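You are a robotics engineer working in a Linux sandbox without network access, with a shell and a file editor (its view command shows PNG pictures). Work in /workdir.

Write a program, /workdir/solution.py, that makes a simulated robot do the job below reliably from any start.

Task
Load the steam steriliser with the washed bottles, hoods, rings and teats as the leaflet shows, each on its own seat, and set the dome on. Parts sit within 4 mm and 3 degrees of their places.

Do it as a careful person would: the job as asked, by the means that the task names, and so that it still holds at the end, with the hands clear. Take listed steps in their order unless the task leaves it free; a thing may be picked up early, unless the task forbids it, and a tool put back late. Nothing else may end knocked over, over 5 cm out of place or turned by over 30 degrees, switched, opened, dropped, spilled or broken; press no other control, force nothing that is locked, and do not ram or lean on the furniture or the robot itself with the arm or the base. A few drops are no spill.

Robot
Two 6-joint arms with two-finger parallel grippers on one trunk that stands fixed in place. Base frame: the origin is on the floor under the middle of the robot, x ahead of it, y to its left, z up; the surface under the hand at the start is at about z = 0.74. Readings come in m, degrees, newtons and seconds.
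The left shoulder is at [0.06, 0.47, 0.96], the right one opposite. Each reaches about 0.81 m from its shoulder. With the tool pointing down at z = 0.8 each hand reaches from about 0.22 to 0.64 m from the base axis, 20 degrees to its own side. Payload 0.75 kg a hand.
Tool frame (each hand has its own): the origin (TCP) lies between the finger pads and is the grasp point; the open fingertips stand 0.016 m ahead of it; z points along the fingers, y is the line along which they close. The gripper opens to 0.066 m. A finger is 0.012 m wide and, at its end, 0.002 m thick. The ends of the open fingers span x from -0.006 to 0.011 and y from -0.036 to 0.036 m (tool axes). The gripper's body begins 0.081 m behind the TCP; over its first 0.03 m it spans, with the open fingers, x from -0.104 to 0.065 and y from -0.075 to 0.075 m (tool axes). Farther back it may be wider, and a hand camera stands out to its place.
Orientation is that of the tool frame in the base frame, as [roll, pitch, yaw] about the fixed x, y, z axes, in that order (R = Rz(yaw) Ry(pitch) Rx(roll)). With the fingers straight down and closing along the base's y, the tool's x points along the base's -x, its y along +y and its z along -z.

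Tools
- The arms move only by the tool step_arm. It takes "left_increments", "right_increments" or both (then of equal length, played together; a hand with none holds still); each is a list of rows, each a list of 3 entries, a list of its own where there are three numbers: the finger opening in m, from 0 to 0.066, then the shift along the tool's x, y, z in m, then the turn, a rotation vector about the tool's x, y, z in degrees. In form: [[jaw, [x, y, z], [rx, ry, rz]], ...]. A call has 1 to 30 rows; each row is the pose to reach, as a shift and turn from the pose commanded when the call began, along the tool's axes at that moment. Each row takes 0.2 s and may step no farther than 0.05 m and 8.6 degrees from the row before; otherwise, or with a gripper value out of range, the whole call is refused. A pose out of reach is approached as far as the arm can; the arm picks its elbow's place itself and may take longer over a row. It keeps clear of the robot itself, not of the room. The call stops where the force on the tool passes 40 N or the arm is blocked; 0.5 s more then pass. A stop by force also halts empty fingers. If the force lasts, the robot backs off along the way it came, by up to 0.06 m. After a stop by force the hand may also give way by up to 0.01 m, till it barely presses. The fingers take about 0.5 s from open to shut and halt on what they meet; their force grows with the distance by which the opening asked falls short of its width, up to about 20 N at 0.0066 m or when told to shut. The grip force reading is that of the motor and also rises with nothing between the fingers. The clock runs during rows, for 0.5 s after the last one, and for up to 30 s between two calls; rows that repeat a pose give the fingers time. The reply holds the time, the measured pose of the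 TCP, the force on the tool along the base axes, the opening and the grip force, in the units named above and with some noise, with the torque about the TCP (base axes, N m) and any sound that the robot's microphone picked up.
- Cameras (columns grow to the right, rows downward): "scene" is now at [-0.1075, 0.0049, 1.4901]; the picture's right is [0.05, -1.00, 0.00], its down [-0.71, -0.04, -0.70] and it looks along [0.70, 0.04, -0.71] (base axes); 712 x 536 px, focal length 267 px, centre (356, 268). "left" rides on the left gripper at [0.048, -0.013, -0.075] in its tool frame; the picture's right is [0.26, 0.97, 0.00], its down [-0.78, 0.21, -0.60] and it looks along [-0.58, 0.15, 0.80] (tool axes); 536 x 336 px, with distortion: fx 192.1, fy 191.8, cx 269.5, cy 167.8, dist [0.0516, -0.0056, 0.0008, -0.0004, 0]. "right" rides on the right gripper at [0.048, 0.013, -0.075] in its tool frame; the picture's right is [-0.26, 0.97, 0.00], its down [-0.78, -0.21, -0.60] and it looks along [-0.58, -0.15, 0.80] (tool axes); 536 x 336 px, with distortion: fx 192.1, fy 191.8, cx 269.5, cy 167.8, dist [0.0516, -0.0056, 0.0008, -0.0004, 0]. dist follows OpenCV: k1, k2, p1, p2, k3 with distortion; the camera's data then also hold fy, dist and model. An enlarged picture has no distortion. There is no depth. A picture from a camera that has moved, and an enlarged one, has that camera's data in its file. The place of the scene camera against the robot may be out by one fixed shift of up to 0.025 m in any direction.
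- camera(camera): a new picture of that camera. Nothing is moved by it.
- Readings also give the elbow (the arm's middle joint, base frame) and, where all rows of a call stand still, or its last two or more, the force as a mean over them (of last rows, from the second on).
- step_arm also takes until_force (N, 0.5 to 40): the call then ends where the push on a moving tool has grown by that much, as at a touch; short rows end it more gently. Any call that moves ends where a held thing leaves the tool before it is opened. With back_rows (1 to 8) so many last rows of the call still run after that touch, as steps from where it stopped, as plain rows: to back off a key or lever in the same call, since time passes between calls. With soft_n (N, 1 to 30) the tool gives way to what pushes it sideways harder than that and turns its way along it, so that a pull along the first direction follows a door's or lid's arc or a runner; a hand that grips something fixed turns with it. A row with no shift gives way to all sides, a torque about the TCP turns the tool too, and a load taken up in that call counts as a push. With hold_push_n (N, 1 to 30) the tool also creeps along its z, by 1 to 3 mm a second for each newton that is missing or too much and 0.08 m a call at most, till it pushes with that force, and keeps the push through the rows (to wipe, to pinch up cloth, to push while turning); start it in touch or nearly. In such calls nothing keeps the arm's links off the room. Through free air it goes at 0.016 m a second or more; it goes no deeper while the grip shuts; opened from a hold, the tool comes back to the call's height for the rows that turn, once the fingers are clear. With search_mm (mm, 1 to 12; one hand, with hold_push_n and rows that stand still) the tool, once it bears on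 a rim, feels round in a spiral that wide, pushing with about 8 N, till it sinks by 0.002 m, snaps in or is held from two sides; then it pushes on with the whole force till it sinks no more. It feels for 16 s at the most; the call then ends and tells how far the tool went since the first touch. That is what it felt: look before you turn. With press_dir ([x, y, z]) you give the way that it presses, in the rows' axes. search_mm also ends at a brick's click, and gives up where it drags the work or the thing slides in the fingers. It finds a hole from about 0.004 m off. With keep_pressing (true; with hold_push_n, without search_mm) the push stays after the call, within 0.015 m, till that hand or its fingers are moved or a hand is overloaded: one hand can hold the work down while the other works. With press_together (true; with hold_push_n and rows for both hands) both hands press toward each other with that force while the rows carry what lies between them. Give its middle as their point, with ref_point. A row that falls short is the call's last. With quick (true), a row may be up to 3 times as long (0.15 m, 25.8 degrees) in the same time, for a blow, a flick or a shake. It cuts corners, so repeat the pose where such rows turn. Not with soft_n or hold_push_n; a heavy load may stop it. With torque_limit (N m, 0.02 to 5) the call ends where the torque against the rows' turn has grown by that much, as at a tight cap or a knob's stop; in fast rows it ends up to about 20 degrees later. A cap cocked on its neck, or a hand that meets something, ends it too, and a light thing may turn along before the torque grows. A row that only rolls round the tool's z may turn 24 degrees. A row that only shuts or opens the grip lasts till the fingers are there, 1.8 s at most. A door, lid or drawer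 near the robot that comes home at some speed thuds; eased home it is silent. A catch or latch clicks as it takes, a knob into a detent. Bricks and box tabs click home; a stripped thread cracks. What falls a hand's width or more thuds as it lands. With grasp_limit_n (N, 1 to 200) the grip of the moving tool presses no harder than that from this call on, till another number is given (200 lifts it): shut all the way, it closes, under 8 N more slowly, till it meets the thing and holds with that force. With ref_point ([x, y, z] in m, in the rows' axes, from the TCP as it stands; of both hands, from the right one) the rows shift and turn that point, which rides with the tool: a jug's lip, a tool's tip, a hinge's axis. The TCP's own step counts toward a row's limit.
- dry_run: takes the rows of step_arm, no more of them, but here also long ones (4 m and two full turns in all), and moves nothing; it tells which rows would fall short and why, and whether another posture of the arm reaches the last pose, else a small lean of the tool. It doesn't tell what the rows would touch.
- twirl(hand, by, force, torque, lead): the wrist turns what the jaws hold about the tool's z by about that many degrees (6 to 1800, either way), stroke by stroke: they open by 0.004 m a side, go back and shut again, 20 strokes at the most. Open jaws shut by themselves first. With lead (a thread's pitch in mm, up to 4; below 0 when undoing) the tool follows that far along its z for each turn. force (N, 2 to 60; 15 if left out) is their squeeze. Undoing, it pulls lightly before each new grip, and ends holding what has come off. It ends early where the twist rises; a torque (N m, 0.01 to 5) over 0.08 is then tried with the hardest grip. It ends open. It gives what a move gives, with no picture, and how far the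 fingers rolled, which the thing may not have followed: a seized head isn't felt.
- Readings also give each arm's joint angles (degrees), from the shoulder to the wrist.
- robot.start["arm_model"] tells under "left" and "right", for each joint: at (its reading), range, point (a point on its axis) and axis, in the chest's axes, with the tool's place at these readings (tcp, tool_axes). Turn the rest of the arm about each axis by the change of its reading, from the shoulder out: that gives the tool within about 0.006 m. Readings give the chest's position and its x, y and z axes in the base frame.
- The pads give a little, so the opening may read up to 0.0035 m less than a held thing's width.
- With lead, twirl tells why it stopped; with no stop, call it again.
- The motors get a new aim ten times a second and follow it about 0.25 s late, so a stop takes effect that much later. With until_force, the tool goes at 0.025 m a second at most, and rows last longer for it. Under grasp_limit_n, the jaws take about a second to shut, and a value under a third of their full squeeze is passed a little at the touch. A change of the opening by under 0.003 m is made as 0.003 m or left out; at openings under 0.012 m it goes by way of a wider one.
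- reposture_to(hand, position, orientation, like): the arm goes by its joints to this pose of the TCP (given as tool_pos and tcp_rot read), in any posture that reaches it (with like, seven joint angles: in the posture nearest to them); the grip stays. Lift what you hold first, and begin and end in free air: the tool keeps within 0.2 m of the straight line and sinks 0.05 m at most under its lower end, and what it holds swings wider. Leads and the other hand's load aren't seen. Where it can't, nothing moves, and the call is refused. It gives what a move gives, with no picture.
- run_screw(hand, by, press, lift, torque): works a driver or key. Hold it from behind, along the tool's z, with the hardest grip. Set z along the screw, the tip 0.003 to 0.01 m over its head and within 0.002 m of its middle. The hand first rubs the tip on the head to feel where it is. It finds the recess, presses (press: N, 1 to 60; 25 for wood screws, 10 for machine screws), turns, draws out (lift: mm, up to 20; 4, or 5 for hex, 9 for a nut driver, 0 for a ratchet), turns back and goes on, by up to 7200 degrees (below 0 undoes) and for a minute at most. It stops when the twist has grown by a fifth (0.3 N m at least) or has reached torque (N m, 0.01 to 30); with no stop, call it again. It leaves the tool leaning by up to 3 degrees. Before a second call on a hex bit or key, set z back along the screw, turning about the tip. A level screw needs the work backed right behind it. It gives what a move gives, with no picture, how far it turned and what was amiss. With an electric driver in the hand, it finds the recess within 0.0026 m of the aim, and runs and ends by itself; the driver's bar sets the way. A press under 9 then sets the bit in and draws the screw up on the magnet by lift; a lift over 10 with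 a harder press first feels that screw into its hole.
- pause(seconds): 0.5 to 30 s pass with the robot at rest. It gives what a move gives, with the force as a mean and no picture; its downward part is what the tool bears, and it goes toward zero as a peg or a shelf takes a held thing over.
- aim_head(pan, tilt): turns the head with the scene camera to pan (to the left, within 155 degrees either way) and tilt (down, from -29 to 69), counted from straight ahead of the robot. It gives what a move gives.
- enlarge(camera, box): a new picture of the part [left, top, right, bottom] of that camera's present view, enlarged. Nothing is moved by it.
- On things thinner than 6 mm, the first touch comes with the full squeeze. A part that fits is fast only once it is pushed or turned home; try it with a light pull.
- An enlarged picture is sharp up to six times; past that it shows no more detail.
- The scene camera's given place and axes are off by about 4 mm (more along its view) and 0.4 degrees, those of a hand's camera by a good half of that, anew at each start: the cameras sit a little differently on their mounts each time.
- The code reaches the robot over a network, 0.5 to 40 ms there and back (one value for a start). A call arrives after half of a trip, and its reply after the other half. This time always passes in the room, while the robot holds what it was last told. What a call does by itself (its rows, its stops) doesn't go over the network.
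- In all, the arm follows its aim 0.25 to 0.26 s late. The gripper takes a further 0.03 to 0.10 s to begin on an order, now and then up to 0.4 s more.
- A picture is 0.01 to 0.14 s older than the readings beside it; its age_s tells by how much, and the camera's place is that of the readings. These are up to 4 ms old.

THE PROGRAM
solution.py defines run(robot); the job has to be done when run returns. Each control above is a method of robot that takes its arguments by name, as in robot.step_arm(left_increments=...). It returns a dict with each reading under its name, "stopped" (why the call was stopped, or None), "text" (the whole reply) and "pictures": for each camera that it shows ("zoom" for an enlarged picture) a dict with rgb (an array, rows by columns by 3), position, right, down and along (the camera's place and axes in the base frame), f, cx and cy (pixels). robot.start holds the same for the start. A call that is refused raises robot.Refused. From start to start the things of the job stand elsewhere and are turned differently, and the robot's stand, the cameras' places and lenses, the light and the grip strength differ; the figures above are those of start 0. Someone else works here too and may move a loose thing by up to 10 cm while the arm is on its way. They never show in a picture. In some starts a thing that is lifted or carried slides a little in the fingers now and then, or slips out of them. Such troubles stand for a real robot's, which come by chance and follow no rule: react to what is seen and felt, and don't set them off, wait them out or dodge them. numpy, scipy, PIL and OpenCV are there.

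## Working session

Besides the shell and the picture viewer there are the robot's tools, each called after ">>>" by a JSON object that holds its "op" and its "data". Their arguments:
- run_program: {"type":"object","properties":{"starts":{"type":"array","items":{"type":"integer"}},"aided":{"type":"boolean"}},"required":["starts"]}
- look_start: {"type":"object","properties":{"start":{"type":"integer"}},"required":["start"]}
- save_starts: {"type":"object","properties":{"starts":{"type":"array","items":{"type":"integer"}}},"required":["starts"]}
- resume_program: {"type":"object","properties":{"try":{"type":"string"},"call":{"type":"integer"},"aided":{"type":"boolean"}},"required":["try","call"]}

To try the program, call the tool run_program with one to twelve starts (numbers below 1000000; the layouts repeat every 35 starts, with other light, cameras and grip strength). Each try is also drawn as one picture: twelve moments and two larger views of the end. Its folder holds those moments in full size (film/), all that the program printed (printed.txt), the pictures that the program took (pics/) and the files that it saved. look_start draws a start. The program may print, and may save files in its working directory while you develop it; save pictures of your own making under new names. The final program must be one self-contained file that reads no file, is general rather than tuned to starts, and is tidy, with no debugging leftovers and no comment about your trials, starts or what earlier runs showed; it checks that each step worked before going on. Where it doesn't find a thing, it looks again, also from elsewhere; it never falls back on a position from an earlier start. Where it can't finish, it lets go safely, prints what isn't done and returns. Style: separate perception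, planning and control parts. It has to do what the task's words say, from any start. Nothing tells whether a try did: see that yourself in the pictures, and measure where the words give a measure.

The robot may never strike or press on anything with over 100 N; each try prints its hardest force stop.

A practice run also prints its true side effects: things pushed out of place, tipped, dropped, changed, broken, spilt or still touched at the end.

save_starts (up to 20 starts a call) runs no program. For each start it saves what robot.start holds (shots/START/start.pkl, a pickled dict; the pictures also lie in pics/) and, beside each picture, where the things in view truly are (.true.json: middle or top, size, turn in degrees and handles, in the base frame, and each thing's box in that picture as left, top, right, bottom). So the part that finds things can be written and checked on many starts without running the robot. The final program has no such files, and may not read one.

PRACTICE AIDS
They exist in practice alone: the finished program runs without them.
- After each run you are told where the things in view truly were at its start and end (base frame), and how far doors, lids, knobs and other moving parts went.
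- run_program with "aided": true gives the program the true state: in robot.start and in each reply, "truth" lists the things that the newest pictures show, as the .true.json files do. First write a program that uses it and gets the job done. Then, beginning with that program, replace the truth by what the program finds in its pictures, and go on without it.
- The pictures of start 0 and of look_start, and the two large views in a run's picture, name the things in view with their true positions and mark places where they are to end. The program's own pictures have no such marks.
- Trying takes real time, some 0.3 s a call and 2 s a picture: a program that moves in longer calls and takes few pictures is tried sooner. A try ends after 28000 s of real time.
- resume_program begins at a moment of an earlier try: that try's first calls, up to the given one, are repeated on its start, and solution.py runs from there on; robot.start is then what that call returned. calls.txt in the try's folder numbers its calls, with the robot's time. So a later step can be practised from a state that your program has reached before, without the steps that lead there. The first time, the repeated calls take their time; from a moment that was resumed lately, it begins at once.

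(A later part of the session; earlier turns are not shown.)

```bash
cd /workdir && cat src/70_job.py src/60_control.py
```

```text
# =====================================================================================
# The job
# =====================================================================================

PARKED = {"left": pose([0.25, 0.55, 1.1], DOWN), "right": pose([0.25, -0.5, 1.1], DOWN)}
LEEWAY = 0.1        # how far someone else may move a thing while a hand is on its way
MOST_IDLE_ROUNDS = 8


def has_slid(local, planned):
    """Whether a thing sits in the hand so differently that the hand's way has to be planned again."""
    step = difference(inverse(local), inverse(planned))
    return norm(step[:3]) > 5 * MM or norm(step[3:]) > 5


class Job:
    def __init__(self, robot):
        self.room = Room()
        self.arms = [Arm(robot, side) for side in SIDES]
        self.eyes = Eyes(robot, self.arms, self.room)
        self.planner = Planner(self.arms, self.room)

    def travel(self, arm, goal, leeway=0.0):
        """Go by a clear way to a pose over the goal; tells whether the reach allowed that."""
        margin = TRAVEL_MARGIN + 2 * max(arm.uncertainty(arm.tool.place), arm.uncertainty(goal))
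        for sink in (0, max(arm.tool.position[2] - goal[2, 3], 0)):
            path, whole = self.planner.route(arm, raised(arm.tool.place, -sink), goal, margin,
                                             arm.held, arm.held and inverse(arm.held.local), leeway=leeway)
            if whole:
                break
        arm.follow(path, FAST)
        return whole

    def park(self, arm):
        if miss(arm.tool.place, PARKED[arm.side])[0] > 50:
            self.travel(arm, PARKED[arm.side], LEEWAY)

    def make_way(self, arm):
        for other in self.arms:
            if other is not arm:
                self.park(other)

    def look_round(self, arm, unsure):
        """Take a hand picture; an empty hand, which is to go down among loose things, stops if one of them has gone."""
        picture = self.eyes.look(arm, unsure)
        if self.eyes.strays and not arm.held:
            raise Setback("a loose thing is not seen where it was, and may be in the way")
        return picture

    def approach(self, arm, goal, unsure=None):
        """Come to hover over the goal, with looks on the way until the hand's place is sure.

        A thing that may have been moved serves as a landmark only where the others are not enough.
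        """
        for attempt in range(6):
            arrived = self.travel(arm, goal)
            picture = self.look_round(arm, unsure if attempt < 2 else None)
            if arrived and arm.uncertainty(goal) < 3 * MM:
                return picture
        if not arm.held:
            arm.forget_calibration()
        raise Setback(f"the {arm.side} hand could not get its bearings")

    def take_bearings(self, arm, kind):
        """Look from one place after another until it is known where the hand truly is."""
        for lookout in self.planner.lookouts(arm, kind):
            if arm.calibration.lost:
                self.travel(arm, lookout, LEEWAY)
                self.eyes.look(arm)

    def rehearse(self, move):
        """Get the hand's bearings at the goal while it is empty, as a wide load will block its camera's view."""
        goal = move.goal @ move.grip
        if move.thing.kind.count == 1 and move.arm.uncertainty(goal) > 1.6 * MM:
            self.approach(move.arm, goal @ pose([0, 0, -60 * MM]))
            self.approach(move.arm, goal)

    def pick(self, move):
        arm, thing = move.arm, move.thing

        def sight(picture, shift):
            if not self.eyes.refit(thing, picture, standing_doubt(thing, shift)):
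                raise Setback(f"the {thing.kind.name} is not where it was")

        self.room.relabel(thing, move.start)
        viewpoint = self.planner.viewpoint(move)
        self.travel(arm, viewpoint, LEEWAY)
        self.look_round(arm, thing)
        sight(self.approach(arm, viewpoint, thing), 3)
        self.approach(arm, thing.place @ move.grip, thing)
        above = max(arm.tool.position[2] - (thing.place @ move.grip)[2, 3], 0)
        arm.bring(arm.tool, raised(thing.place @ move.grip, above), [2, 5, 2, 2])
        arm.bring(arm.tool, thing.place @ move.grip, [1.5, 1.5, 1.5, 2])
        sight(self.eyes.look(arm, thing), 1.5)
        if np.any(miss(arm.tool.place, thing.place @ move.grip) > [1.3, 1.5, 1.5, 2]):
            arm.bring(arm.tool, thing.place @ move.grip, [1.3, 1.5, 1.5, 2])
        arm.grasp(thing)
        self.lift(arm)

    def lift(self, arm):
        """Raise the thing just gripped, by way of a place that is open to above."""
        start, way_out = arm.tool.place, self.planner.way_out(arm)
        arm.taken_from = way_out @ arm.taken_from
        hovering = raised(start, HOVER)
        arm.follow([hovering, way_out @ hovering, way_out @ raised(start, (lift_off(arm.held.kind) + 5) * MM)])
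        self.check_grip(arm, self.eyes.look(arm))

    def check_grip(self, arm, picture):
        if not (arm.feels(arm.held.kind) and self.eyes.see_in_hand(arm, picture)):
            raise Setback(f"the {arm.held.kind.name} is not seen in the hand")

    def line_up(self, arm, goal, sideways):
        """Bring the held thing to a pose, and correct until the pictures show it there; tells whether it got there."""
        tolerances = np.array([sideways, 1.5, 1.2, 2])
        for _ in range(4):
            arm.bring(arm.held, goal, tolerances * 0.7)
            before = arm.held.place
            self.check_grip(arm, self.eyes.look(arm))
            _, rise, tipping, _ = miss(arm.held.place, before)
            if rise > 5 or tipping > 6:     # it has caught on something, or slid far
                return False
            if arm.bears or np.all(miss(arm.held.place, goal) < tolerances):
                break
        return np.all(miss(arm.held.place, goal) < 2 * tolerances)

    def lower(self, arm, goal):
        """Bring the held thing down to its goal by stages; tells whether it got there."""
        arm.bring(arm.held, at_height(goal, arm.held.position[2]), [2, 5, 2, 2])
        stages = arm.held.kind.handling.stages
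        return all(self.line_up(arm, raised(goal, height * MM), sideways) for height, sideways in stages)

    def kept_up(self, move, carrier):
        """The move, with its goal following what a new look shows of the seat's carrier."""
        goal = inverse(carrier.place) @ move.goal
        if not self.eyes.confirm(carrier, self.eyes.close_up(carrier)):
            self.eyes.survey()      # the way back must not be planned round its old place
            raise Setback(f"the {carrier.kind.name} is not where it was")
        return move._replace(goal=carrier.place @ goal)

    def come_over(self, move, carrier):
        """Take the held thing well over its goal; tells the move as it stands after looks at the carrier before and after."""
        move = self.kept_up(move, carrier)
        self.travel(move.arm, move.goal @ move.grip, LEEWAY)
        return self.kept_up(move, carrier)

    def carry(self, move):
        """Bring the held thing to its goal, which is turned and approached anew whenever it has slid; tells that goal."""
        arm, grip, goal = move.arm, inverse(move.grip), move.goal
        for _ in range(4):
            if has_slid(arm.held.local, grip):
                grip, goal = arm.held.local, self.planner.turned_for_grip(arm, goal)
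                if goal is None:
                    break
            self.check_grip(arm, self.approach(arm, goal @ inverse(arm.held.local)))
            if not has_slid(arm.held.local, grip) and self.lower(arm, goal):
                return goal
        raise Setback(f"the {arm.held.kind.name} does not go to its place in this grip")

    def put(self, arm, goal):
        """Let go of the held thing, and see that it stays at its goal."""
        thing = arm.held
        arm.release()
        thing.local = goal
        pictures = [self.eyes.look(arm, thing)] + ([self.eyes.close_up(thing)] if thing.kind is DOME else [])
        fit = self.eyes.see_at_rest(thing, *pictures)
        if support(fit) > 0.35:
            thing.local = fit.local
        self.room.settle(thing)
        self.travel(arm, arm.tool.place)
        if not (support(fit) > 0.35 and thing.sits_on(goal)):
            raise Setback(f"the {thing.kind.name} is not seen to sit where it was put")

    def put_back(self, arm):
        """Set the held thing down where it was taken from, without relying on the cameras.

        If it has tipped so far that the hand cannot hold it upright there, the ground turns it back in the fingers.
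        """
        place = self.planner.turned_for_grip(arm, arm.taken_from)
        goal = arm.taken_from @ inverse(arm.first_grip) if place is None else place @ inverse(arm.held.local)
        try:
            self.travel(arm, goal, LEEWAY)
            arm.bring(arm.tool, at_height(goal, arm.tool.position[2]), [2, 5, 2, 2])
            arm.bring(arm.tool, raised(goal, 1.5 * MM), [2, 1.5, 2, 2], tries=2)
        finally:
            arm.release()

    def stand_back(self):
        """Put back what the hands hold, and take them out of the way."""
        for arm in self.arms:
            if arm.held and arm.feels(arm.held.kind):
                self.put_back(arm)
            elif arm.held:
                self.room.remove(arm.held)
                arm.release()
            self.park(arm)

    def inspect(self, kind, picture):
        """If a picture seems to show a fallen thing, take a close look at it."""
        picture = self.eyes.unexplained(picture)
        suspect = self.eyes.suspect(kind, picture) if self.eyes.missing(kind) else None
        if suspect:
            arm, viewpoint = self.planner.inspection(suspect)
            self.room.append(suspect)
            try:
                self.make_way(arm)
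                self.take_bearings(arm, kind)
                self.travel(arm, viewpoint, LEEWAY)
                self.eyes.look(arm, suspect)
                self.travel(arm, viewpoint)
                near = self.eyes.look(arm, suspect)
            finally:
                self.room.remove(suspect)
            self.eyes.bear_out(suspect, picture, near)

    def search(self, kind, overview):
        """Look for missing things, standing or fallen: in the overview, and then with the hands' cameras."""
        self.inspect(kind, overview)
        for arm in self.arms:
            for lookout in self.planner.lookouts(arm, kind):
                if self.eyes.missing(kind):
                    self.make_way(arm)
                    self.travel(arm, lookout, LEEWAY)
                    picture = self.eyes.look(arm)
                    self.eyes.find(kind, picture)
                    self.inspect(kind, picture)

    def do_step(self, kind):
        """Seat all things of one kind; each takes one move, or more by way of stopovers."""
        for _ in range(3 * kind.count):
            if not self.room.free_seats(kind):
                return
            if not self.room.loose(kind):
                raise Setback(f"a {kind.name} is not to be found")
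            seat, carrier = self.planner.next_seat(kind)
            move = self.planner.next_move(self.room.loose(kind), seat)
            if move is None:
                for arm in self.arms:       # the reach is known better once the hands have their bearings
                    self.make_way(arm)
                    self.take_bearings(arm, kind)
                raise Setback(f"there is no way to bring a {kind.name} to its seat")
            self.make_way(move.arm)
            move.arm.jaw = open_width(kind)
            self.take_bearings(move.arm, kind)
            self.rehearse(move)
            self.pick(move)
            self.put(move.arm, self.carry(self.come_over(move, carrier)))

    def run(self):
        """Work through the leaflet, with a new look after each step or setback; give up after many rounds without headway."""
        idle_rounds, least_left = 0, math.inf
        while idle_rounds < MOST_IDLE_ROUNDS:
            try:
                self.stand_back()
                overview = self.eyes.survey()
                if not self.room.undone():
                    print("The steriliser is loaded and its dome is on.")
                    return
                kind, _ = self.room.undone()[0]
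                self.search(kind, overview)
                self.do_step(kind)
            except Setback as setback:
                print(f"Setback: {setback}.")
            left = sum(count for _, count in self.room.undone())
            idle_rounds, least_left = 0 if left < least_left else idle_rounds + 1, min(left, least_left)
        with contextlib.suppress(Setback):
            self.stand_back()
        print("Not done:", ", ".join(f"{count} x {kind.name}" for kind, count in self.room.undone()))


def run(robot):
    Job(robot).run()
# =====================================================================================
# Control
# =====================================================================================

class Setback(Exception):
    """A step did not go as planned; the job goes on after a new look at the room."""


FAST, SLOW = (22 * MM, 6.0), (10 * MM, 3.0)      # the longest shift and turn of a row


def eased(length):
    """How far along a way of so many full rows each row ends, with a gentle start and finish."""
    count = math.ceil(length + min(2 * length, 3))
    speeds = np.minimum(np.minimum(np.arange(1, count + 1), np.arange(count, 0, -1)), 4)
    return length * np.cumsum(speeds) / speeds.sum()


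class Arm:
    """One arm. `tool` is the best estimate of where its hand truly is, and all goals are true poses."""

    STILL = 0.04            # a joint with less than this to go keeps its command
    BEARING_FORCE = 11.0    # N; an upward force beyond the joints' friction: the hand, or its load, bears on something

    def __init__(self, robot, side):
        self.robot, self.side = robot, side
        self.chain = Chain(side, robot.start)
        self.calibration, self.friction = Calibration(self.chain), Friction()
        self.tool = Frame(np.eye(4))
        # What it holds, where that stood, and its pose in the hand: at first, and since it last slid.
        self.held = self.taken_from = self.first_grip = self.grip = None
        self.read(robot.start)
        self.command, self.jaw = self.reading, WIDE_OPEN
        self.camera = Frame(inverse(self.reading) @ camera_pose(robot.start["pictures"][side]), self.tool)
        self.mount_known = False

    def read(self, reply):
        angles = np.radians(reply[self.side + "_tcp_rot"])
        self.opening, self.bears = reply[self.side + "_opening"], reply[self.side + "_wrist_force"][2] > self.BEARING_FORCE
        if self.held and self.held.kind.handling.soft:
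            self.held.squash = (self.opening / MM + 0.45) / self.held.kind.handling.width
        self.set_reading(pose(reply[self.side + "_tool_pos"], Rotation.from_euler("xyz", angles).as_matrix()))

    def set_reading(self, reading):
        self.reading, self.joints = reading, self.chain.joints(reading)
        self.tool.local = twisted(reading, self.calibration.error(self.joints))

    def forget_calibration(self):
        self.calibration = Calibration(self.chain)
        self.set_reading(self.reading)

    def reading_for(self, goal):
        """What the motors read when the hand truly has this pose."""
        reading = goal
        for _ in range(3):
            reading = twisted(goal, -self.calibration.error(self.chain.joints(reading)))
        return reading

    def joints_for(self, goal):
        return self.chain.joints(self.reading_for(goal))

    def reaches(self, goal, slack=0.0):
        reading = self.reading_for(goal)
        joints = self.chain.joints(reading)
        spare = np.ptp(self.chain.limits, axis=1) / 2 - np.abs(joints - self.chain.limits.mean(1))
        return (0.147 + slack < self.chain.stretch(reading) < 0.602 - slack and not self.chain.cramped(joints, slack / MM)
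                and spare.min() > 2 + 0.25 * slack / MM)

    def uncertainty(self, goal):
        """Standard deviation of where the hand would truly be at this goal."""
        return float(np.linalg.norm(self.calibration.doubt(self.chain.joints(goal))[:3], 2))

    def follow(self, path, pace=SLOW):
        """Go through the poses in straight lines, leading each joint by its friction."""
        path = [self.tool.place, *path]
        steps = [difference(end, start) for start, end in zip(path, path[1:])]
        rows = np.cumsum([0] + [max(norm(step[:3]) / pace[0], norm(step[3:]) / pace[1], 1e-6) for step in steps])
        first, anchor, aim, ways = self.joints, self.joints.copy(), self.chain.joints(self.command), np.zeros(6)
        commands = []
        for progress in np.interp(eased(rows[-1]), rows, np.arange(len(path))):
            leg = min(int(progress), len(steps) - 1)
            joints = self.joints_for(twisted(path[leg], steps[leg] * (progress - leg)))
            moving = np.abs(joints - anchor) > self.STILL
            ways[moving], anchor[moving] = np.sign(joints - anchor)[moving], joints[moving]
            lag = self.friction.lag(self.chain.loads(self.chain.links(joints)), ways)
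            aim = np.where(ways != 0, joints - lag, aim)
            commands.append(self.chain.links(aim)[-1])
        self.send(commands + commands[-1:])
        self.friction.learn(self.chain.loads(self.chain.links(self.joints)), ways, self.joints - aim, norm(self.joints - first))

    def send(self, commands, **options):
        poses = [self.command]
        for command in commands:
            step = difference(command, poses[-1])
            count = math.ceil(max(norm(step[:3]) / 0.049, norm(step[3:]) / 8.4, 1))
            poses += [between(poses[-1], command, (i + 1) / count) for i in range(count)]
        for chunk in np.array_split(np.array(poses[1:]), math.ceil((len(poses) - 1) / 30)):
            steps = inverse(self.command) @ chunk
            rows = [[self.jaw, step[:3, 3].tolist(), rot_vector(step[:3, :3]).tolist()] for step in steps]
            try:
                reply = self.robot.step_arm(**{self.side + "_increments": rows}, **options)
            except self.robot.Refused as refusal:
                raise Setback(f"a move of the {self.side} arm was refused: {refusal}") from refusal
            self.read(reply)
            self.command = chunk[-1]
            if reply["stopped"]:
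                self.command = self.reading
                raise Setback(f"the {self.side} arm was stopped: {reply['stopped']}")

    def bring(self, frame, goal, tolerances, tries=4):
        """Move a frame that rides on the hand to a goal, and correct until the motors read it there or it is held up."""
        for _ in range(tries):
            self.follow([goal @ inverse(frame.place) @ self.tool.place])
            if self.bears or np.all(miss(frame.place, goal) < tolerances):
                break

    def set_jaw(self, opening, **options):
        self.jaw = float(opening)
        self.send([self.command] * 3, **options)

    def feels(self, kind):
        """Whether the shut fingers stand as far apart as they would on such a thing."""
        return -9 < self.opening / MM - kind.handling.width < 5

    def grasp(self, thing):
        self.set_jaw(0, grasp_limit_n=thing.kind.handling.squeeze)
        if not self.feels(thing.kind):
            self.set_jaw(open_width(thing.kind))
            raise Setback(f"the fingers missed the {thing.kind.name}")
        self.held, self.taken_from = thing, thing.place
        thing.attach(self.tool)
        off_centre = apply(thing.local, apply(inverse(thing.local), PAD) * UP)[1]
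        self.first_grip = self.grip = thing.local = pose([0, -off_centre, 0]) @ thing.local

    def release(self):
        thing, self.held = self.held, None
        thing.attach(None)
        thing.squash = 1.0
        self.set_jaw(open_width(thing.kind))
```

```bash
cd /workdir && cat src/50_planning.py
```

```text
# =====================================================================================
# Planning: what goes where, in which grip, by which way
# =====================================================================================

# start and goal are poses of the thing, each turned so that the tool is at `pose @ grip`.
Move = namedtuple("Move", "cost arm thing grip start goal")
TILTS = (0, 10, 20, 30, 37, 44, 50, 56, 59)     # of the hand against the thing's axis, if it stands
TOPPLED_TILTS = [side * tilt for tilt in (37, 44, 50, 56, 59, 75, 90, 105, 120, 135, 150) for side in (1, -1)]
BENDS = (0.0, 0.08, 0.16)       # how far the middle of a route may be drawn in, where a straight one is out of reach
SLACKS = (9 * MM, 2 * MM)       # the reach that a move keeps in reserve: ample if it can, else the least that will do
FINGER_PLAY = 6 * MM
TRAVEL_MARGIN = 9 * MM
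LOOKOUTS = [(0.25, 0.25), (0.3, 0.1), (0.42, 0.25), (0.42, 0.45), (0.25, 0.45)]      # for the left hand; mirrored for the right
# What must be kept clear of, as pillars (x, y, radius, top): the table, and the robot's own stand.
SURROUNDINGS = [(0, 0, 9, TABLE), (DECK_EDGE - DECK_RADIUS, 0, DECK_RADIUS + 5 * MM, DECK_TOP + 15 * MM),
                (0.06, 0.47, 0.1, 0.99), (0.06, -0.47, 0.1, 0.99)]
FURNITURE = np.array([(1.21, 0, 1, 1.02), (-0.29, 0.585, 0.06, 0.91)])      # likewise the leaflet, and a counter's corner
HOVER = 8 * MM      # the height at which a thing is drawn out from under the deck


def grip_of(kind, tilt, rise=0):
    """The tool's pose in the frame of the thing that it holds."""
    axes = tool_axes(0, tilt)
    return pose((kind.handling.height + rise) * MM * UP - axes @ (PAD - kind.handling.depth * MM * UP), axes)


def grips(kind, places, slack):
    """The grips, each with its cost, that may serve for a thing in these poses; unusual ones only where all is tight."""
    tilts = TOPPLED_TILTS if max(map(tilt_of, places)) > 45 else TILTS
    rises = (0, *kind.handling.rises) if slack == min(SLACKS) else (0,)
    return [(abs(rise) / 2, grip_of(kind, tilt, rise))
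            for rise in rises for tilt in tilts if abs(tilt) <= kind.handling.flattest]


def open_width(kind):
    return min(WIDE_OPEN, kind.handling.width * MM + 2 * FINGER_PLAY)


def lift_off(kind):
    """How far (mm) a thing is raised before it is seen to be in the hand; its route takes it on from there."""
    return min(kind.handling.lift, 55)


def pillars_of(thing):
    x, y, z0, z1, radius = thing.kind.bulk.T
    foot, head = apply(thing.place, np.c_[x, y, z0]), apply(thing.place, np.c_[x, y, z1])
    top = np.maximum(foot[:, 2], head[:, 2]) + radius * norm(thing.place[:2, 2])
    return np.c_[(foot + head)[:, :2] / 2, radius + np.linalg.norm((head - foot)[:, :2], axis=1) / 2, top]


def loaded_hand_points(arm, load, grip):
    return np.r_[hand_points(arm.side, open_width(load.kind)), apply(inverse(grip), bulk_points(load.kind))]


def offsets(points, pillars, within):
    """For the pillars and points that come within a distance: which points, how far beside, and how far above."""
    low, high = points.min(0), points.max(0)
    outside = np.linalg.norm(pillars[:, :2] - np.clip(pillars[:, :2], low[:2], high[:2]), axis=1) - pillars[:, 2]
    x, y, radius, top = pillars[(outside < within) & (low[2] - pillars[:, 3] < within)].T[:, :, None]
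    near = points[:, 2] < top.max(initial=0) + within
    return near, np.hypot(points[near, 0] - x, points[near, 1] - y) - radius, points[near, 2] - top


def clearances(points, padding, pillars, within=30 * MM):
    """The least distance of the padded points from each pillar that is near."""
    near, beside, above = offsets(points, pillars, within)
    gaps = np.where(np.minimum(beside, above) > 0, np.hypot(beside, above), np.maximum(beside, above))
    return np.r_[(gaps - padding[near]).min(1, initial=within), within]


def lift_needed(points, pillars, margin):
    """How far the points must rise to clear the pillars by a margin."""
    _, beside, above = offsets(points, pillars, margin)
    return (margin - above[beside < margin]).max(initial=0.0)


def sweep(arm, start, end, bend):
    """Poses from a start to an end, bent toward the shoulder, and turning that way round in which the wrist can follow."""
    middle = between(start, end, 0.5)
    aside = [wrap(tool_yaw(place) - bearing(place[:3, 3] - arm.chain.shoulder)) for place in (start, middle, end)]
    if abs(wrap(aside[1] - (aside[0] + aside[2]) / 2)) > 90:
        middle = twisted(middle, np.r_[0, 0, 0, 0, 0, 180])
    middle[:3, 3] -= polar(bend, bearing(middle[:3, 3] - arm.chain.shoulder))
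    poses = []
    for one, other in ((start, middle), (middle, end)):
        count = 1 + int(norm(difference(other, one) / [0.015, 0.015, 1, 8, 8, 8]))
        poses += [between(one, other, share) for share in np.arange(count) / count]
    return poses + [end]


def arch(least):
    """Heights that rise once and sink once, and are nowhere below the least height there or next to there."""
    least = np.max([least, np.r_[least[1:], 0], np.r_[0, least[:-1]]], 0)
    return np.minimum(np.maximum.accumulate(least), np.maximum.accumulate(least[::-1])[::-1])


def raised_in_reach(arm, place, height):
    """A pose raised toward a height, as far as the arm reaches with ease."""
    higher = (at_height(place, step) for step in np.arange(height, place[2, 3], -10 * MM)[::-1])
    return [place, *itertools.takewhile(lambda step: arm.reaches(step, 9 * MM), higher)][-1]


class Planner:
    """Chooses moves and routes for the room as it is known."""

    def __init__(self, arms, room):
        self.arms, self.room = arms, room

    def pillars(self, *without, leeway=0.0):
        """All that must be kept clear of, with each thing widened by the leeway."""
        furniture = [] if self.room.origin is None else FURNITURE + [*self.room.origin, 0, 0]
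        things = [pillars_of(thing) + [0, 0, leeway, 0] for thing in self.room if thing not in without]
        return np.vstack([SURROUNDINGS, *furniture, *things])

    def next_seat(self, kind):
        """The free seat, with its carrier, that is farthest from the left arm, which has to reach over the nearer ones."""
        return max(self.room.free_seats(kind), key=lambda seat: norm(seat[0][:3, 3] - self.arms[0].chain.shoulder))

    def stances(self, arm, thing, place, grip, lift, slack):
        """The best few ways (cost, the place turned about the thing's axis) to hold a thing there, and lifted, in this grip.

        The fingers have to close nearly level, so that they can come straight down on either side of it.
        """
        hand, pillars = hand_points(arm.side, open_width(thing.kind)), self.pillars(thing)
        padding = np.interp(hand[:, 2], [-80 * MM, 10 * MM], [4 * MM, 0])
        ahead = bearing(place[:3, 3] - arm.chain.shoulder)
        options = []
        for angle in range(0, 360, thing.kind.period or 5):
            turned = place @ upright([0, 0, 0], angle)
            ends = [turned @ grip, raised(turned @ grip, (lift + 10) * MM)]
            aside, tilt = abs(wrap(tool_yaw(ends[0]) - ahead)), 180 - tilt_of(ends[0])
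            stretch = max(arm.chain.stretch(end) for end in ends)
            if aside < 130 and tilt < 65 and stretch < 0.63 and abs(ends[0][2, 1]) < 0.26:
                gaps = clearances(apply(ends[0], hand), padding, pillars)
                if gaps.min() > 0:
                    cost = (4 * np.exp(-gaps / (4 * MM)).sum() + 0.3 * (aside / 90) ** 2 + 0.2 * ((tilt - 15) / 30) ** 2
                            + math.exp((stretch - 0.595) / 0.015))
                    options.append((cost, turned, ends))
        reachable = (option[:2] for option in sorted(options, key=lambda option: option[0])
                     if all(arm.reaches(end, slack) for end in option[2]))
        return list(itertools.islice(reachable, 3))

    def turned_for_grip(self, arm, goal):
        """The goal of the held thing, turned anew for the way in which it now sits in the hand; None if there is no way."""
        thing, grip = arm.held, inverse(arm.held.local)
        return next((turned for slack in SLACKS
                     for _, turned in self.stances(arm, thing, goal, grip, thing.kind.handling.lift, slack)
                     if self.has_route(arm, arm.tool.place, turned, thing, grip, slack)), None)

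    def moves(self, arm, starts, goal, slack):
        """The ways for an arm to bring one of several like things, {thing: its pose}, to the goal."""
        kind = next(iter(starts)).kind
        for grip_cost, grip in grips(kind, [*starts.values(), goal], slack):
            for thing, place in starts.items():
                gives = self.stances(arm, thing, goal, grip, kind.handling.lift, slack)
                takes = self.stances(arm, thing, place, grip, lift_off(kind), slack) if gives else []
                for (take_cost, start), (give_cost, end) in itertools.product(takes, gives):
                    turn_cost = norm(difference(end, start)[3:]) / 90 * (1.0 if kind.period else 0.1)
                    yield Move(grip_cost + take_cost + give_cost + turn_cost, arm, thing, grip, start, end)

    def has_route(self, arm, tool, goal, thing, grip, slack):
        return self.route(arm, tool, goal @ grip, TRAVEL_MARGIN + 6 * MM, thing, grip, slack / 3)[1]

    def direct_move(self, arms, starts, goal, slack):
        """The best move for which there is a whole route, or None."""
        moves = sorted((move for arm in arms for move in self.moves(arm, starts, goal, slack)), key=lambda move: move.cost)
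        return next((move for move in moves[:60]
                     if self.has_route(move.arm, move.start @ move.grip, move.goal, move.thing, move.grip, slack)), None)

    def room_at(self, thing, places):
        """For each of the poses, how far a thing there would be from whatever stands nearest."""
        others, body = np.array([row for row in self.pillars(thing) if row[3] > TABLE + 5 * MM]), bulk_points(thing.kind)
        return [clearances(apply(place, body) * [1, 1, 0], np.zeros(len(body)), others, 60 * MM).min() for place in places]

    def free_spots(self, thing, inset, span):
        """Spots, each with the room round the thing there: in from the table's edge, and in a span left of the origin."""
        spots = [self.room.ground(np.r_[self.room.origin + [TABLE_TOP[0] + inset + x, y], TABLE])
                 for x in np.arange(0, 0.23, 0.015) for y in np.arange(*span, 0.015)]
        return [(spot, gap) for spot, gap in zip(spots, self.room_at(thing, map(pose, spots))) if gap > 15 * MM]

    def handovers(self, thing, taker):
        """Poses on the bare table, right of the steriliser, at which a thing has room; near to an arm and turned to suit it."""
        shoulder = taker.chain.shoulder
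        for inset in (0.105, 0.075):
            spots = sorted((spot for spot, _ in self.free_spots(thing, inset, (-0.38, -0.1))), key=lambda s: norm(s - shoulder))
            for spot, turn in itertools.product(spots[:9:3], (0, 15, -15) if thing.kind.period else (0,)):
                yield upright(spot, bearing(spot - shoulder) + turn)

    def clearings(self, thing):
        """Spots, well apart, at which a thing has room; the roomy and the near ones first."""
        spots, chosen = self.free_spots(thing, 0.075, (-0.3, 0.45)), []
        for spot, _ in sorted(spots, key=lambda entry: norm(entry[0] - thing.position) - 4 * entry[1]):
            if all(norm(spot - other) > 0.07 for other in chosen):
                chosen.append(spot)
        return chosen[:8]

    def stopovers(self, thing, goal, slack):
        """Poses in which a thing can be set down on its way to the goal, each with the arms that may bring it there.

        A fallen thing is stood up in a clearing, or first laid there anew; any thing may be handed on to the other arm.
        """
        def goes_on(arms, start, end):
            return self.direct_move(arms, {thing: start}, end, slack) is not None

        if not any(self.stances(arm, thing, thing.place, grip, lift_off(thing.kind), slack)
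                   for arm in self.arms for _, grip in grips(thing.kind, [thing.place], slack)):
            return
        if self.room.has_fallen(thing):
            stands, lying = [pose(spot) for spot in self.clearings(thing)], thing.kind.handling.lying
            stands = [stand for stand in stands if goes_on(self.arms, stand, goal)]
            yield from ((self.arms, stand) for stand in stands)
            for stand, way in itertools.product(stands, range(0, 360, 45) if lying else ()):
                on_side = resting(thing.kind, rot(polar(lying, way)), stand[:3, 3])
                if self.room_at(thing, [on_side])[0] > 8 * MM and goes_on(self.arms, on_side, stand):
                    yield self.arms, on_side
        for giver, taker in itertools.permutations(self.arms):
            yield from (([giver], spot) for spot in self.handovers(thing, taker) if goes_on([taker], spot, goal))

    def next_move(self, things, goal):
        """The move that seats one of the things or takes it to a stopover; fallen ones go first, as they may be in the way."""
        groups = [[thing] for thing in things if self.room.has_fallen(thing)]
        groups.append(list(itertools.filterfalse(self.room.has_fallen, things)))
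        for group, slack in itertools.product(filter(None, groups), SLACKS):
            detours = (self.direct_move(arms, {thing: thing.place}, stopover, slack)
                       for thing in group for arms, stopover in self.stopovers(thing, goal, slack))
            move = self.direct_move(self.arms, {thing: thing.place for thing in group}, goal, slack)
            move = move or next(filter(None, detours), None)
            if move:
                return move
        return None

    def way_out(self, arm):
        """The level shift that draws a thing just gripped from under the deck, if it may reach under that."""
        thing, hovering = arm.held, raised(arm.tool.place, HOVER)
        body, pillars = loaded_hand_points(arm, thing, inverse(thing.local)), self.pillars(*self.room.stack(thing))
        depth = max(DECK_EDGE + 30 * MM + thing.kind.radius - thing.position[0], 0)

        def merit(shift):
            gaps = clearances(apply(shift @ hovering, body), np.zeros(len(body)), pillars, 0.75 * HOVER)
            return arm.reaches(shift @ hovering), gaps.min()

        return max((pose([depth, slope * depth, 0]) for slope in (0, -0.5, 0.5, -1, 1, -2, 2)), key=merit)

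    def viewpoint(self, move):
        """A pose of the tool, short of the thing, from which its camera sees it well."""
        take, kind = move.start @ move.grip, move.thing.kind
        level = upright(apply(move.start, kind.handling.height * MM * UP) - kind.handling.height * MM * UP, tool_yaw(take))
        short = level @ pose([-50 * MM, 0, 40 * MM])
        steep = short @ grip_of(kind, min(20, 180 - tilt_of(take)))
        return steep if move.arm.reaches(raised(steep, 40 * MM), 3 * MM) else short @ inverse(level) @ take

    def inspection(self, thing):
        """The arm that is nearest to a thing, and a pose from which its camera sees it."""
        arm = min(self.arms, key=lambda arm: norm(thing.position - arm.chain.shoulder))
        middle = apply(thing.place, thing.shape.middle)
        ahead = bearing(middle - arm.chain.shoulder)
        return arm, pose(middle + polar(-50 * MM, ahead, 60 * MM), tool_axes(ahead, 15))

    @staticmethod
    def lookouts(arm, kind):
        """Poses from which a hand's camera looks over its side of the table, well above any thing of this kind."""
        side, height = np.sign(arm.chain.shoulder[1]), TABLE + max(kind.bulk[:, 3].max(), 0.09) + 0.05
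        spots = [np.array([x, y * side, height]) for x, y in LOOKOUTS]
        return [pose(spot, tool_axes(bearing(spot - arm.chain.shoulder), 0)) for spot in spots]

    def route(self, arm, start, end, margin, load=None, grip=None, slack=0.0, leeway=0.0):
        """Poses of the tool that lead up from the start and across to the lowest clear pose over the end.

        Where the arm reaches higher, they are raised until they stay clear of things that are moved by the leeway.
        If no way is in reach, the straight one is cut where the reach ends; the second result tells whether it is whole.
        """
        body = hand_points(arm.side, arm.jaw) if load is None else loaded_hand_points(arm, load, grip)

        def clear_heights(across, play):
            pillars = self.pillars(*(self.room.stack(load) if load else ()), leeway=play)
            return np.array([place[2, 3] + lift_needed(apply(place, body), pillars, margin) for place in across])

        def way(bend):
            across = sweep(arm, start, end, bend)
            least = clear_heights(across, 0)
            for i, place in enumerate(across):
                while least[i] < 1.2 and arm.chain.cramped(arm.joints_for(at_height(place, least[i])), 6):
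                    least[i] += 10 * MM
            path = list(map(at_height, across, arch(least)))
            if leeway:
                path = [raised_in_reach(arm, place, height) for place, height in zip(path, arch(clear_heights(across, leeway)))]
            path = path[:1] + list(itertools.takewhile(lambda place: arm.reaches(place, slack), path[1:]))
            return path, len(path) == len(across)

        return next((found for found in map(way, BENDS) if found[1]), None) or way(0)
```

```bash
cd /workdir && python3 dev/build.py dev/hooks.py dev/trace.py && wc -l solution.py && cat dev/build.py && cat dev/p3.py && cat dev/o10.py && cat dev/ev.sh
```

```text
2104 lines
2104 solution.py
import glob,sys
parts=[open(f).read() for f in sorted(glob.glob('/workdir/src/*.py'))]
text=''.join(p.rstrip('\n')+'\n\n\n' for p in parts).rstrip('\n')+'\n'
for f in sys.argv[1:]: text+='\n\n'+open(f).read()
open('/workdir/solution.py','w').write(text)
print(len(text.splitlines()),'lines')
# offline plan on a synthetic room with the steriliser at x,y
exec(open('/workdir/dev/common.py').read())
class R: pass
R.start=pickle.load(open('/workdir/shots/21/start.pkl','rb'))
def make_room(sx,sy,dome=(0.11,-0.365)):
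    room=Room(); room.origin=np.array([sx,sy])
    def add(k,dx,dy,z=0): room.append(Thing(k,upright([sx+dx,sy+dy,TABLE+z])))
    add(STERILISER,0,0); add(TRAY,0.005,0.305); add(DOME,*dome); add(RACK,-0.08,-0.235)
    for k,dx in ((RING,-0.039),(TEAT,-0.107),(BOTTLE,0.117),(HOOD,0.035)):
        for dy in (0.194,0.268,0.342,0.416): add(k,dx,dy,0.004)
    return room
def plan(sx,sy,verbose=True):
    room=make_room(sx,sy); arms=[Arm(R,s) for s in SIDES]; P=Planner(arms,room); out=[]
    while room.undone():
        kind=room.undone()[0][0]; t0=time.time(); seat=P.next_seat(kind)[0]
        m=P.next_move(room.loose(kind),seat)
        if m is None:
            out.append(kind.name[:2].upper()+'!')
            if verbose: print('NONE',kind.name,seat[:2,3])
            t=room.loose(kind)[0]; t.local=seat; room.settle(t); continue
        hand=hand_points(m.arm.side,open_width(kind))
        cl=[clearances(apply(p@m.grip,hand),np.zeros(len(hand)),P.pillars(m.thing)).min()*1000 for p in (m.start,m.goal)]
        out.append('%s%s%.0f'%(kind.name[:2],m.arm.side[0].upper(),180-tilt_of(m.grip)))
        if verbose: print('  ',kind.name,m.arm.side,'cost %.2f tilt %.0f'%(m.cost,180-tilt_of(m.grip)),'yaws %.0f %.0f'%(bearing(m.start[:3,0]),bearing(m.goal[:3,0])),'clear',np.round(cl,1),'stretch %.3f %.3f'%tuple(m.arm.chain.stretch(p@m.grip) for p in (m.start,m.goal)),'t %.1f'%(time.time()-t0), m.start[:2,3], m.goal[:2,3])
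        m.thing.local=m.goal; room.settle(m.thing)
    print(sx,sy,' '.join(out),flush=True)
if __name__=='__main__' and len(sys.argv)>1:
    for a in sys.argv[1:]: plan(*map(float,a.split(',')),verbose=len(sys.argv)==2)
# lying hoods, from logged pictures
exec(open('/workdir/dev/common.py').read())
ims=[]
for name,ns,nn,true,S in (('042_start120',82,104,(0.489,0.267,0.769),(.426,.1)),('042_start121',73,95,(0.582,0.123,0.762),(.426,.05)),('042_start122',78,104,(0.461,0.243,0.766),(.376,.05)),('042_start123',73,108,(0.46,0.269,0.767),(.376,.1))):
    run,log,start=load_run(name); P=pic_files(run,log)
    snap=[e[3] for e in log if e[0]=='state' and e[1]==ns and e[2]=='survey'][0]; pic=scene_of(run,log,ns,snap); room=things_of(snap)
    for t in sorted(room,key=lambda t:t.kind.count): room.settle(t)
    E=Eyes.__new__(Eyes); E.room=room; far=E.unexplained(pic); t0=time.time(); s=E.suspect(HOOD,far); off=np.r_[room.origin-S,0]
    def show(t): return t and (((apply(t.place,[0,0,.0235])-off-true)*1000).round(0),'tilt %.0f'%tilt_of(t.place))
    print(name,'suspect',show(s),'%.0fs'%(time.time()-t0))
    near=restore([e[3] for e in log if e[0]=='state' and e[1]==nn][0],P[nn])[2]
    s2=E.suspect(HOOD,E.unexplained(near)); print('   from near',show(s2))
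    n=len(room); E.bear_out(s or s2,far,near); print('   borne',show(room[-1]) if len(room)>n else None)
    c=pic.project(apply(inverse(pic.camera.place),np.array(true)+off)).astype(int)
    ims.append(np.hstack([draw(near,room,room,1.2),cv2.resize(draw(pic,room,room,2)[2*c[1]-150:2*c[1]+150,2*c[0]-150:2*c[0]+150],(403,403))]))
cv2.imwrite('pics/m1.png',np.vstack([np.hstack(ims[:2]),np.hstack(ims[2:])]))
for d in runs/$1_start*; do echo "== $d"; grep -E "SETBACK|SLID|REPLANNED|LOWER|NOTE|END|Traceback|ASKEW" $d/trace.txt | cut -c1-${2:-170}; done
```

```bash
cd /workdir && timeout 550 python3 dev/p3.py 0.526,0.05 0.376,0.15 2>&1 | tail -30
```

```text
0.526 0.05 hoL56 hoL50 hoL30 hoL30 boL44 boL37 boL37 boL30 raR20 raL44 riL50 riL50 riL10 riL20 teL37 teL30 teL20 teL10 doR30 doL56
0.376 0.15 hoL20 hoL20 hoL30 hoL37 boL10 boL20 boL20 boL20 raL20 riL0 riL0 riL10 riL0 teL0 teL0 teL0 teL0 doR20 doL30
```

```bash
cd /workdir && cat src/30_fitting.py && timeout 550 python3 dev/o10.py 2>&1 | tail -20
```

```text
# =====================================================================================
# Perception: fitting shapes to pictures
# =====================================================================================

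EDGE_NOISE = 1.0    # pixels; generous, since neighbouring edge points err alike
Fit = namedtuple("Fit", "local change covariance spread found expected")


def camera_pose(data):
    axes = np.array([data["right"], data["down"], data["along"]]).T
    return pose(data["position"], Rotation.from_matrix(axes).as_matrix())


class Picture:
    """A picture with its lens and the frame of the camera that took it."""

    def __init__(self, data, camera):
        self.camera = camera
        self.rgb = cv2.GaussianBlur(np.asarray(data["rgb"], np.float32), (0, 0), 0.7)
        self.size = np.array(self.rgb.shape[1::-1])
        self.focal = np.array([data["f"], data.get("fy", data["f"])], float)
        self.centre = np.array([data["cx"], data["cy"]], float) - 0.5
        self.distortion = np.array(data.get("dist", np.zeros(5)), float)
        self.covered = np.zeros(self.rgb.shape[:2], np.uint8)

    def project(self, points):
        """Pixels of points given in the camera's frame."""
        flat = points[..., :2] / np.maximum(points[..., 2:], 1e-3)
        if self.distortion.any():
            x, y = np.moveaxis(flat, -1, 0)
            k1, k2, p1, p2, k3 = self.distortion
            r2 = np.minimum(x * x + y * y, 4.0)
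            gain = 1 + r2 * (k1 + r2 * (k2 + r2 * k3))
            flat = np.stack([x * gain + 2 * p1 * x * y + p2 * (r2 + 2 * x * x),
                             y * gain + p1 * (r2 + 2 * y * y) + 2 * p2 * x * y], -1)
        return flat * self.focal + self.centre

    def sample(self, pixels):
        """Colours at a two-dimensional array of pixel places."""
        return cv2.remap(self.rgb, pixels.astype(np.float32), None, cv2.INTER_LINEAR, borderMode=cv2.BORDER_REPLICATE)

    def shows(self, pixels, border=3):
        inside = np.all((pixels >= border) & (pixels <= self.size - 1 - border), -1)
        column, row = np.moveaxis(np.clip(pixels, 0, self.size - 1).astype(int), -1, 0)
        return inside & (self.covered[row, column] == 0)

    def cover(self, points):
        """Leave out the part of the picture behind a convex body."""
        points = apply(inverse(self.camera.place), points)
        points = points[points[:, 2] > 5 * MM]
        if len(points) > 2:
            hull = cv2.convexHull(np.clip(self.project(points), -9000, 9000).astype(np.int32))
            cv2.fillConvexPoly(self.covered, hull, 1)
            cv2.polylines(self.covered, [hull], True, 1, 5)


def in_line(one, other, eye):
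    """Whether two things may overlap as seen from the eye."""
    rays = [apply(thing.place, thing.shape.middle) - eye for thing in (one, other)]
    lengths = [norm(ray) for ray in rays]
    widths = [math.asin(1.2 * thing.shape.radius / length) if length > 1.2 * thing.shape.radius else math.pi
              for thing, length in zip((one, other), lengths)]
    return math.acos(np.clip(rays[0] @ rays[1] / lengths[0] / lengths[1], -1, 1)) < sum(widths)


class Outline:
    """The edge points of a thing that a picture should show, with the other things in the way."""

    def __init__(self, picture, thing, others=(), most=None):
        self.picture, self.thing = picture, thing
        place, eye = self.place(), picture.camera.position
        own_eye = np.linalg.inv(place)[:3, 3]
        edges = thing.shape.edges(own_eye)
        index = np.flatnonzero(edges.facing)
        seen = apply(place, edges.points[index])
        index = index[(seen[:, 2] > 10 * MM) & picture.shows(picture.project(seen))]
        index = index[~hidden_by(thing.shape.opaque, edges.points[index], own_eye)]
        index = index[~hidden_by(DECK, apply(thing.place, edges.points[index]), eye)]
        for other in others:
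            if len(index) and other is not thing and in_line(thing, other, eye):
                into = inverse(other.place)
                index = index[~hidden_by(other.shape.body, apply(into @ thing.place, edges.points[index]), apply(into, eye))]
        if most and len(index) > most:
            index = index[np.linspace(0, len(index) - 1, most).astype(int)]
        self.points, self.kinds = edges.points[index], edges.kinds[index]
        self.pixels = self.project()
        along, out = (picture.project(apply(place, self.points + 0.1 * MM * way[index])) - self.pixels
                      for way in (edges.tangents, edges.outward))
        normals = along[:, ::-1] * [1, -1] / np.maximum(np.linalg.norm(along, axis=1, keepdims=True), 1e-9)
        self.normals = normals * np.where(np.sum(normals * out, 1, keepdims=True) < 0, -1, 1)

    def __len__(self):
        return len(self.points)

    def place(self):
        return inverse(self.picture.camera.place) @ self.thing.place * [1, self.thing.squash, 1, 1]

    def project(self):
        return self.picture.project(apply(self.place(), self.points))

    def evidence(self, pixels, gap=2.0):
        """How well (-1 to 1) the colours either side of each edge point agree, for rows of shifted outlines."""
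        weights = CONTRASTS[self.kinds]
        inner, outer = (self.picture.sample(pixels + side * gap * self.normals) + 8 for side in (-1, 1))
        step = np.einsum("mnc,nc->mn", np.log(inner / outer), (weights[:, :3] / weights[:, 3:]).astype(np.float32))
        return np.clip(step, -1, 1) * (self.kinds != LINE) * self.picture.shows(pixels)

    def match(self, reach):
        """Look across each edge for the like edge in the picture: its offset in pixels and how sure it is."""
        step = 0.5 if reach <= 6 else 1.0
        gap, half = int(2 / step), int(1 / step)
        offsets = np.arange(-int(reach / step) - gap - 1, int(reach / step) + gap + 2) * step
        sideways = self.normals[:, None, ::-1] * [1, -1]
        track = self.pixels[:, None] + offsets[:, None] * self.normals[:, None]
        colours = sum(self.picture.sample(track + side * sideways) for side in (-1, 0, 1)) / 3
        weights = CONTRASTS[self.kinds]
        level = np.sum(np.log(colours + 8) * weights[:, None, :3], -1) / weights[:, 3:]
        before, here, after = level[:, :-2 * gap], level[:, gap:-gap], level[:, 2 * gap:]
        slope = np.linalg.norm(colours[:, 2 * half:] - colours[:, :-2 * half], axis=2)[:, gap - half:half - gap]
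        line = (self.kinds == LINE)[:, None]
        strength = np.where(line, before + after - 2 * here, slope)
        sure = np.clip(np.where(line, np.minimum(before, after) - here, before - after), 0, 1)
        offsets = offsets[gap + 1:-gap - 1]
        left, mid, right = strength[:, :-2], strength[:, 1:-1], strength[:, 2:]
        sure = sure[:, 1:-1] * ((mid >= left) & (mid > right))
        merit = sure * np.sqrt(np.maximum(mid, 0)) * np.exp(-0.7 * (offsets / reach) ** 2)
        pick = np.arange(len(merit)), merit.argmax(1)
        bend = np.maximum(2 * mid[pick] - left[pick] - right[pick], 1e-6)
        return offsets[pick[1]] + step * np.clip((right[pick] - left[pick]) / (2 * bend), -0.5, 0.5), sure[pick]


def rough_change(outlines, slopes, start):
    """Search a grid along the unknowns that move the outlines most; also tells the grid's step in pixels."""
    stacked = np.concatenate(slopes)
    _, sizes, ways = np.linalg.svd(stacked.reshape(-1, stacked.shape[2]) / math.sqrt(len(stacked)), full_matrices=False)
    count = min(3, int(np.sum(sizes > 1.5)))
    if count == 0:
        return start, 0.0
    step = max(2.0, (np.prod(5 * sizes[:count]) / 4000) ** (1 / count))
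    axes = [np.arange(-int(2.5 * size / step + 0.5), int(2.5 * size / step + 0.5) + 1) * step / size for size in sizes[:count]]
    shifts = (np.stack(np.meshgrid(*axes), -1).reshape(-1, count) - ways[:count] @ start) @ ways[:count]
    score = sum(outline.evidence(outline.pixels + np.einsum("nak,mk->mna", slope, shifts), max(2.0, 0.7 * step)).sum(1)
                for outline, slope in zip(outlines, slopes))
    return start + shifts[np.argmax(score / len(stacked) - 0.01 * np.sum((start + shifts) ** 2, 1))], step


def robust_update(across, offsets, sure, change, scale):
    """The step of the unknowns that best explains the edges' offsets, heeding outliers little; with its information."""
    update = np.zeros(len(change))
    for width in (2 * scale, 1.5 * scale, scale, scale):
        weight = sure**2 / (1 + ((offsets - across @ update) / width) ** 2) ** 2 / max(EDGE_NOISE, scale) ** 2
        information = across.T @ (weight[:, None] * across) + np.eye(len(change))
        update = np.linalg.solve(information, across.T @ (weight * offsets) - change)
    return update, information


def locate(frame, unknowns, pictures, shown, others, start=None):
    """Fit a frame (a thing, or what carries the camera) so that the things `shown` match the pictures.

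    `unknowns` are the twists by which the frame may be off; a seventh row is its squash. The frame itself is left
    as it was. The fit tells, for each thing shown, how many edge points were expected and how many were found.
    """
    home, squash, size = frame.local, frame.squash, unknowns.shape[1]

    def linearise(change, most=None):
        outlines, moves = None, []
        for twist in (change + 1e-3 * np.eye(size + 1, size, -1)) @ unknowns.T:
            frame.local, frame.squash = twisted(home, twist[:6]), squash + twist[6:].sum()
            if outlines is None:
                outlines = list(filter(len, (Outline(picture, thing, others, most) for picture in pictures for thing in shown)))
            else:
                moves.append([(outline.project() - outline.pixels) / 1e-3 for outline in outlines])
        frame.local, frame.squash = home, squash
        return outlines, [np.stack(move, -1) for move in zip(*moves)]

    found, expected = Counter(), Counter()
    nothing = Fit(home, np.zeros(size), np.eye(size), np.linalg.norm(unknowns, axis=1), found, expected)
    change = nothing.change if start is None else start
    outlines, slopes = linearise(change, max(20, 200 // max(len(shown), 1)))
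    if not outlines:
        return nothing
    change, step = rough_change(outlines, slopes, change)
    for reach in [reach for reach in (18, 12, 8) if reach < 3 * step] + [5, 3, 2]:
        for _ in range(3):
            outlines, slopes = linearise(change)
            if not outlines:
                return nothing
            offsets, sure = np.concatenate([outline.match(reach) for outline in outlines], axis=1)
            across = np.concatenate([np.einsum("nak,na->nk", slope, o.normals) for o, slope in zip(outlines, slopes)])
            update, information = robust_update(across, offsets, sure, change, max(0.5, reach / 4))
            change = change + update
            if np.sqrt(np.mean((across @ update) ** 2)) < reach / 6:
                break
    hits = (sure > 0.4) & (np.abs(offsets - across @ update) < 1.2)
    for outline, hit in zip(outlines, np.split(hits, np.cumsum([len(outline) for outline in outlines]))):
        found[outline.thing] += int(hit[outline.kinds != LILAC].sum())
        expected[outline.thing] += int(np.sum(outline.kinds != LILAC))
    covariance = np.linalg.inv(information)
    return Fit(twisted(home, unknowns[:6] @ change), change, covariance, np.sqrt(np.diag(unknowns @ covariance @ unknowns.T)),
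               found, expected)


def support(fit):
    """The share of the expected edge points that a fit found."""
    return sum(fit.found.values()) / max(sum(fit.expected.values()), 12)


def credit(fit):
    """Like support, but it favours the fit that rests on more edge points."""
    return sum(fit.found.values()) / (sum(fit.expected.values()) + 20)


def scan(picture, kind, region, height, rotation=None, coarseness=1, tile=20):
    """Places in a region (x0, y0, x1, y1) where the picture looks like a thing of this kind, best first."""
    xs, ys = (np.arange(region[axis], region[axis + 2], 3 * MM * coarseness) for axis in (0, 1))
    score = np.zeros((len(xs), len(ys)), np.float32)
    into = inverse(picture.camera.place)
    for i, j in itertools.product(range(0, len(xs), tile), range(0, len(ys), tile)):
        spots = np.stack(np.meshgrid(xs[i:i + tile], ys[j:j + tile], [height], indexing="ij"), -1).reshape(-1, 3)
        probe = Thing(kind, pose(spots.mean(0), rotation), shape=kind.mark)
        outline = Outline(picture, probe, most=48)
        if len(outline) >= 12:
            points = apply(outline.place(), outline.points) + ((spots - probe.position) @ into[:3, :3].T)[:, None]
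            block = score[i:i + tile, j:j + tile]
            evidence = outline.evidence(picture.project(points), 2.5 * coarseness)
            block[:] = evidence.sum(1).reshape(block.shape) / max(len(outline), 30)
    peaks = np.argwhere((score >= cv2.dilate(score, np.ones((7, 7)))) & (score > 0.2))
    return sorted(((float(score[i, j]), pose([xs[i], ys[j], height], rotation)) for i, j in peaks), key=lambda peak: -peak[0])


042_start120 suspect (array([ -16., -249.,    0.]), 'tilt 93') 4s
   from near (array([ 0.,  2., -0.]), 'tilt 82')
   borne None
042_start121 suspect (array([-129.,   18.,    9.]), 'tilt 94') 4s
   from near (array([-2.,  3.,  8.]), 'tilt 106')
   borne None
042_start122 suspect (array([ -81., -319.,   -2.]), 'tilt 93') 4s
   from near (array([ 17., -26.,   8.]), 'tilt 22')
   borne None
042_start123 suspect (array([ -18., -245.,    1.]), 'tilt 102') 4s
   from near (array([ 171., -238.,    2.]), 'tilt 107')
   borne None
```

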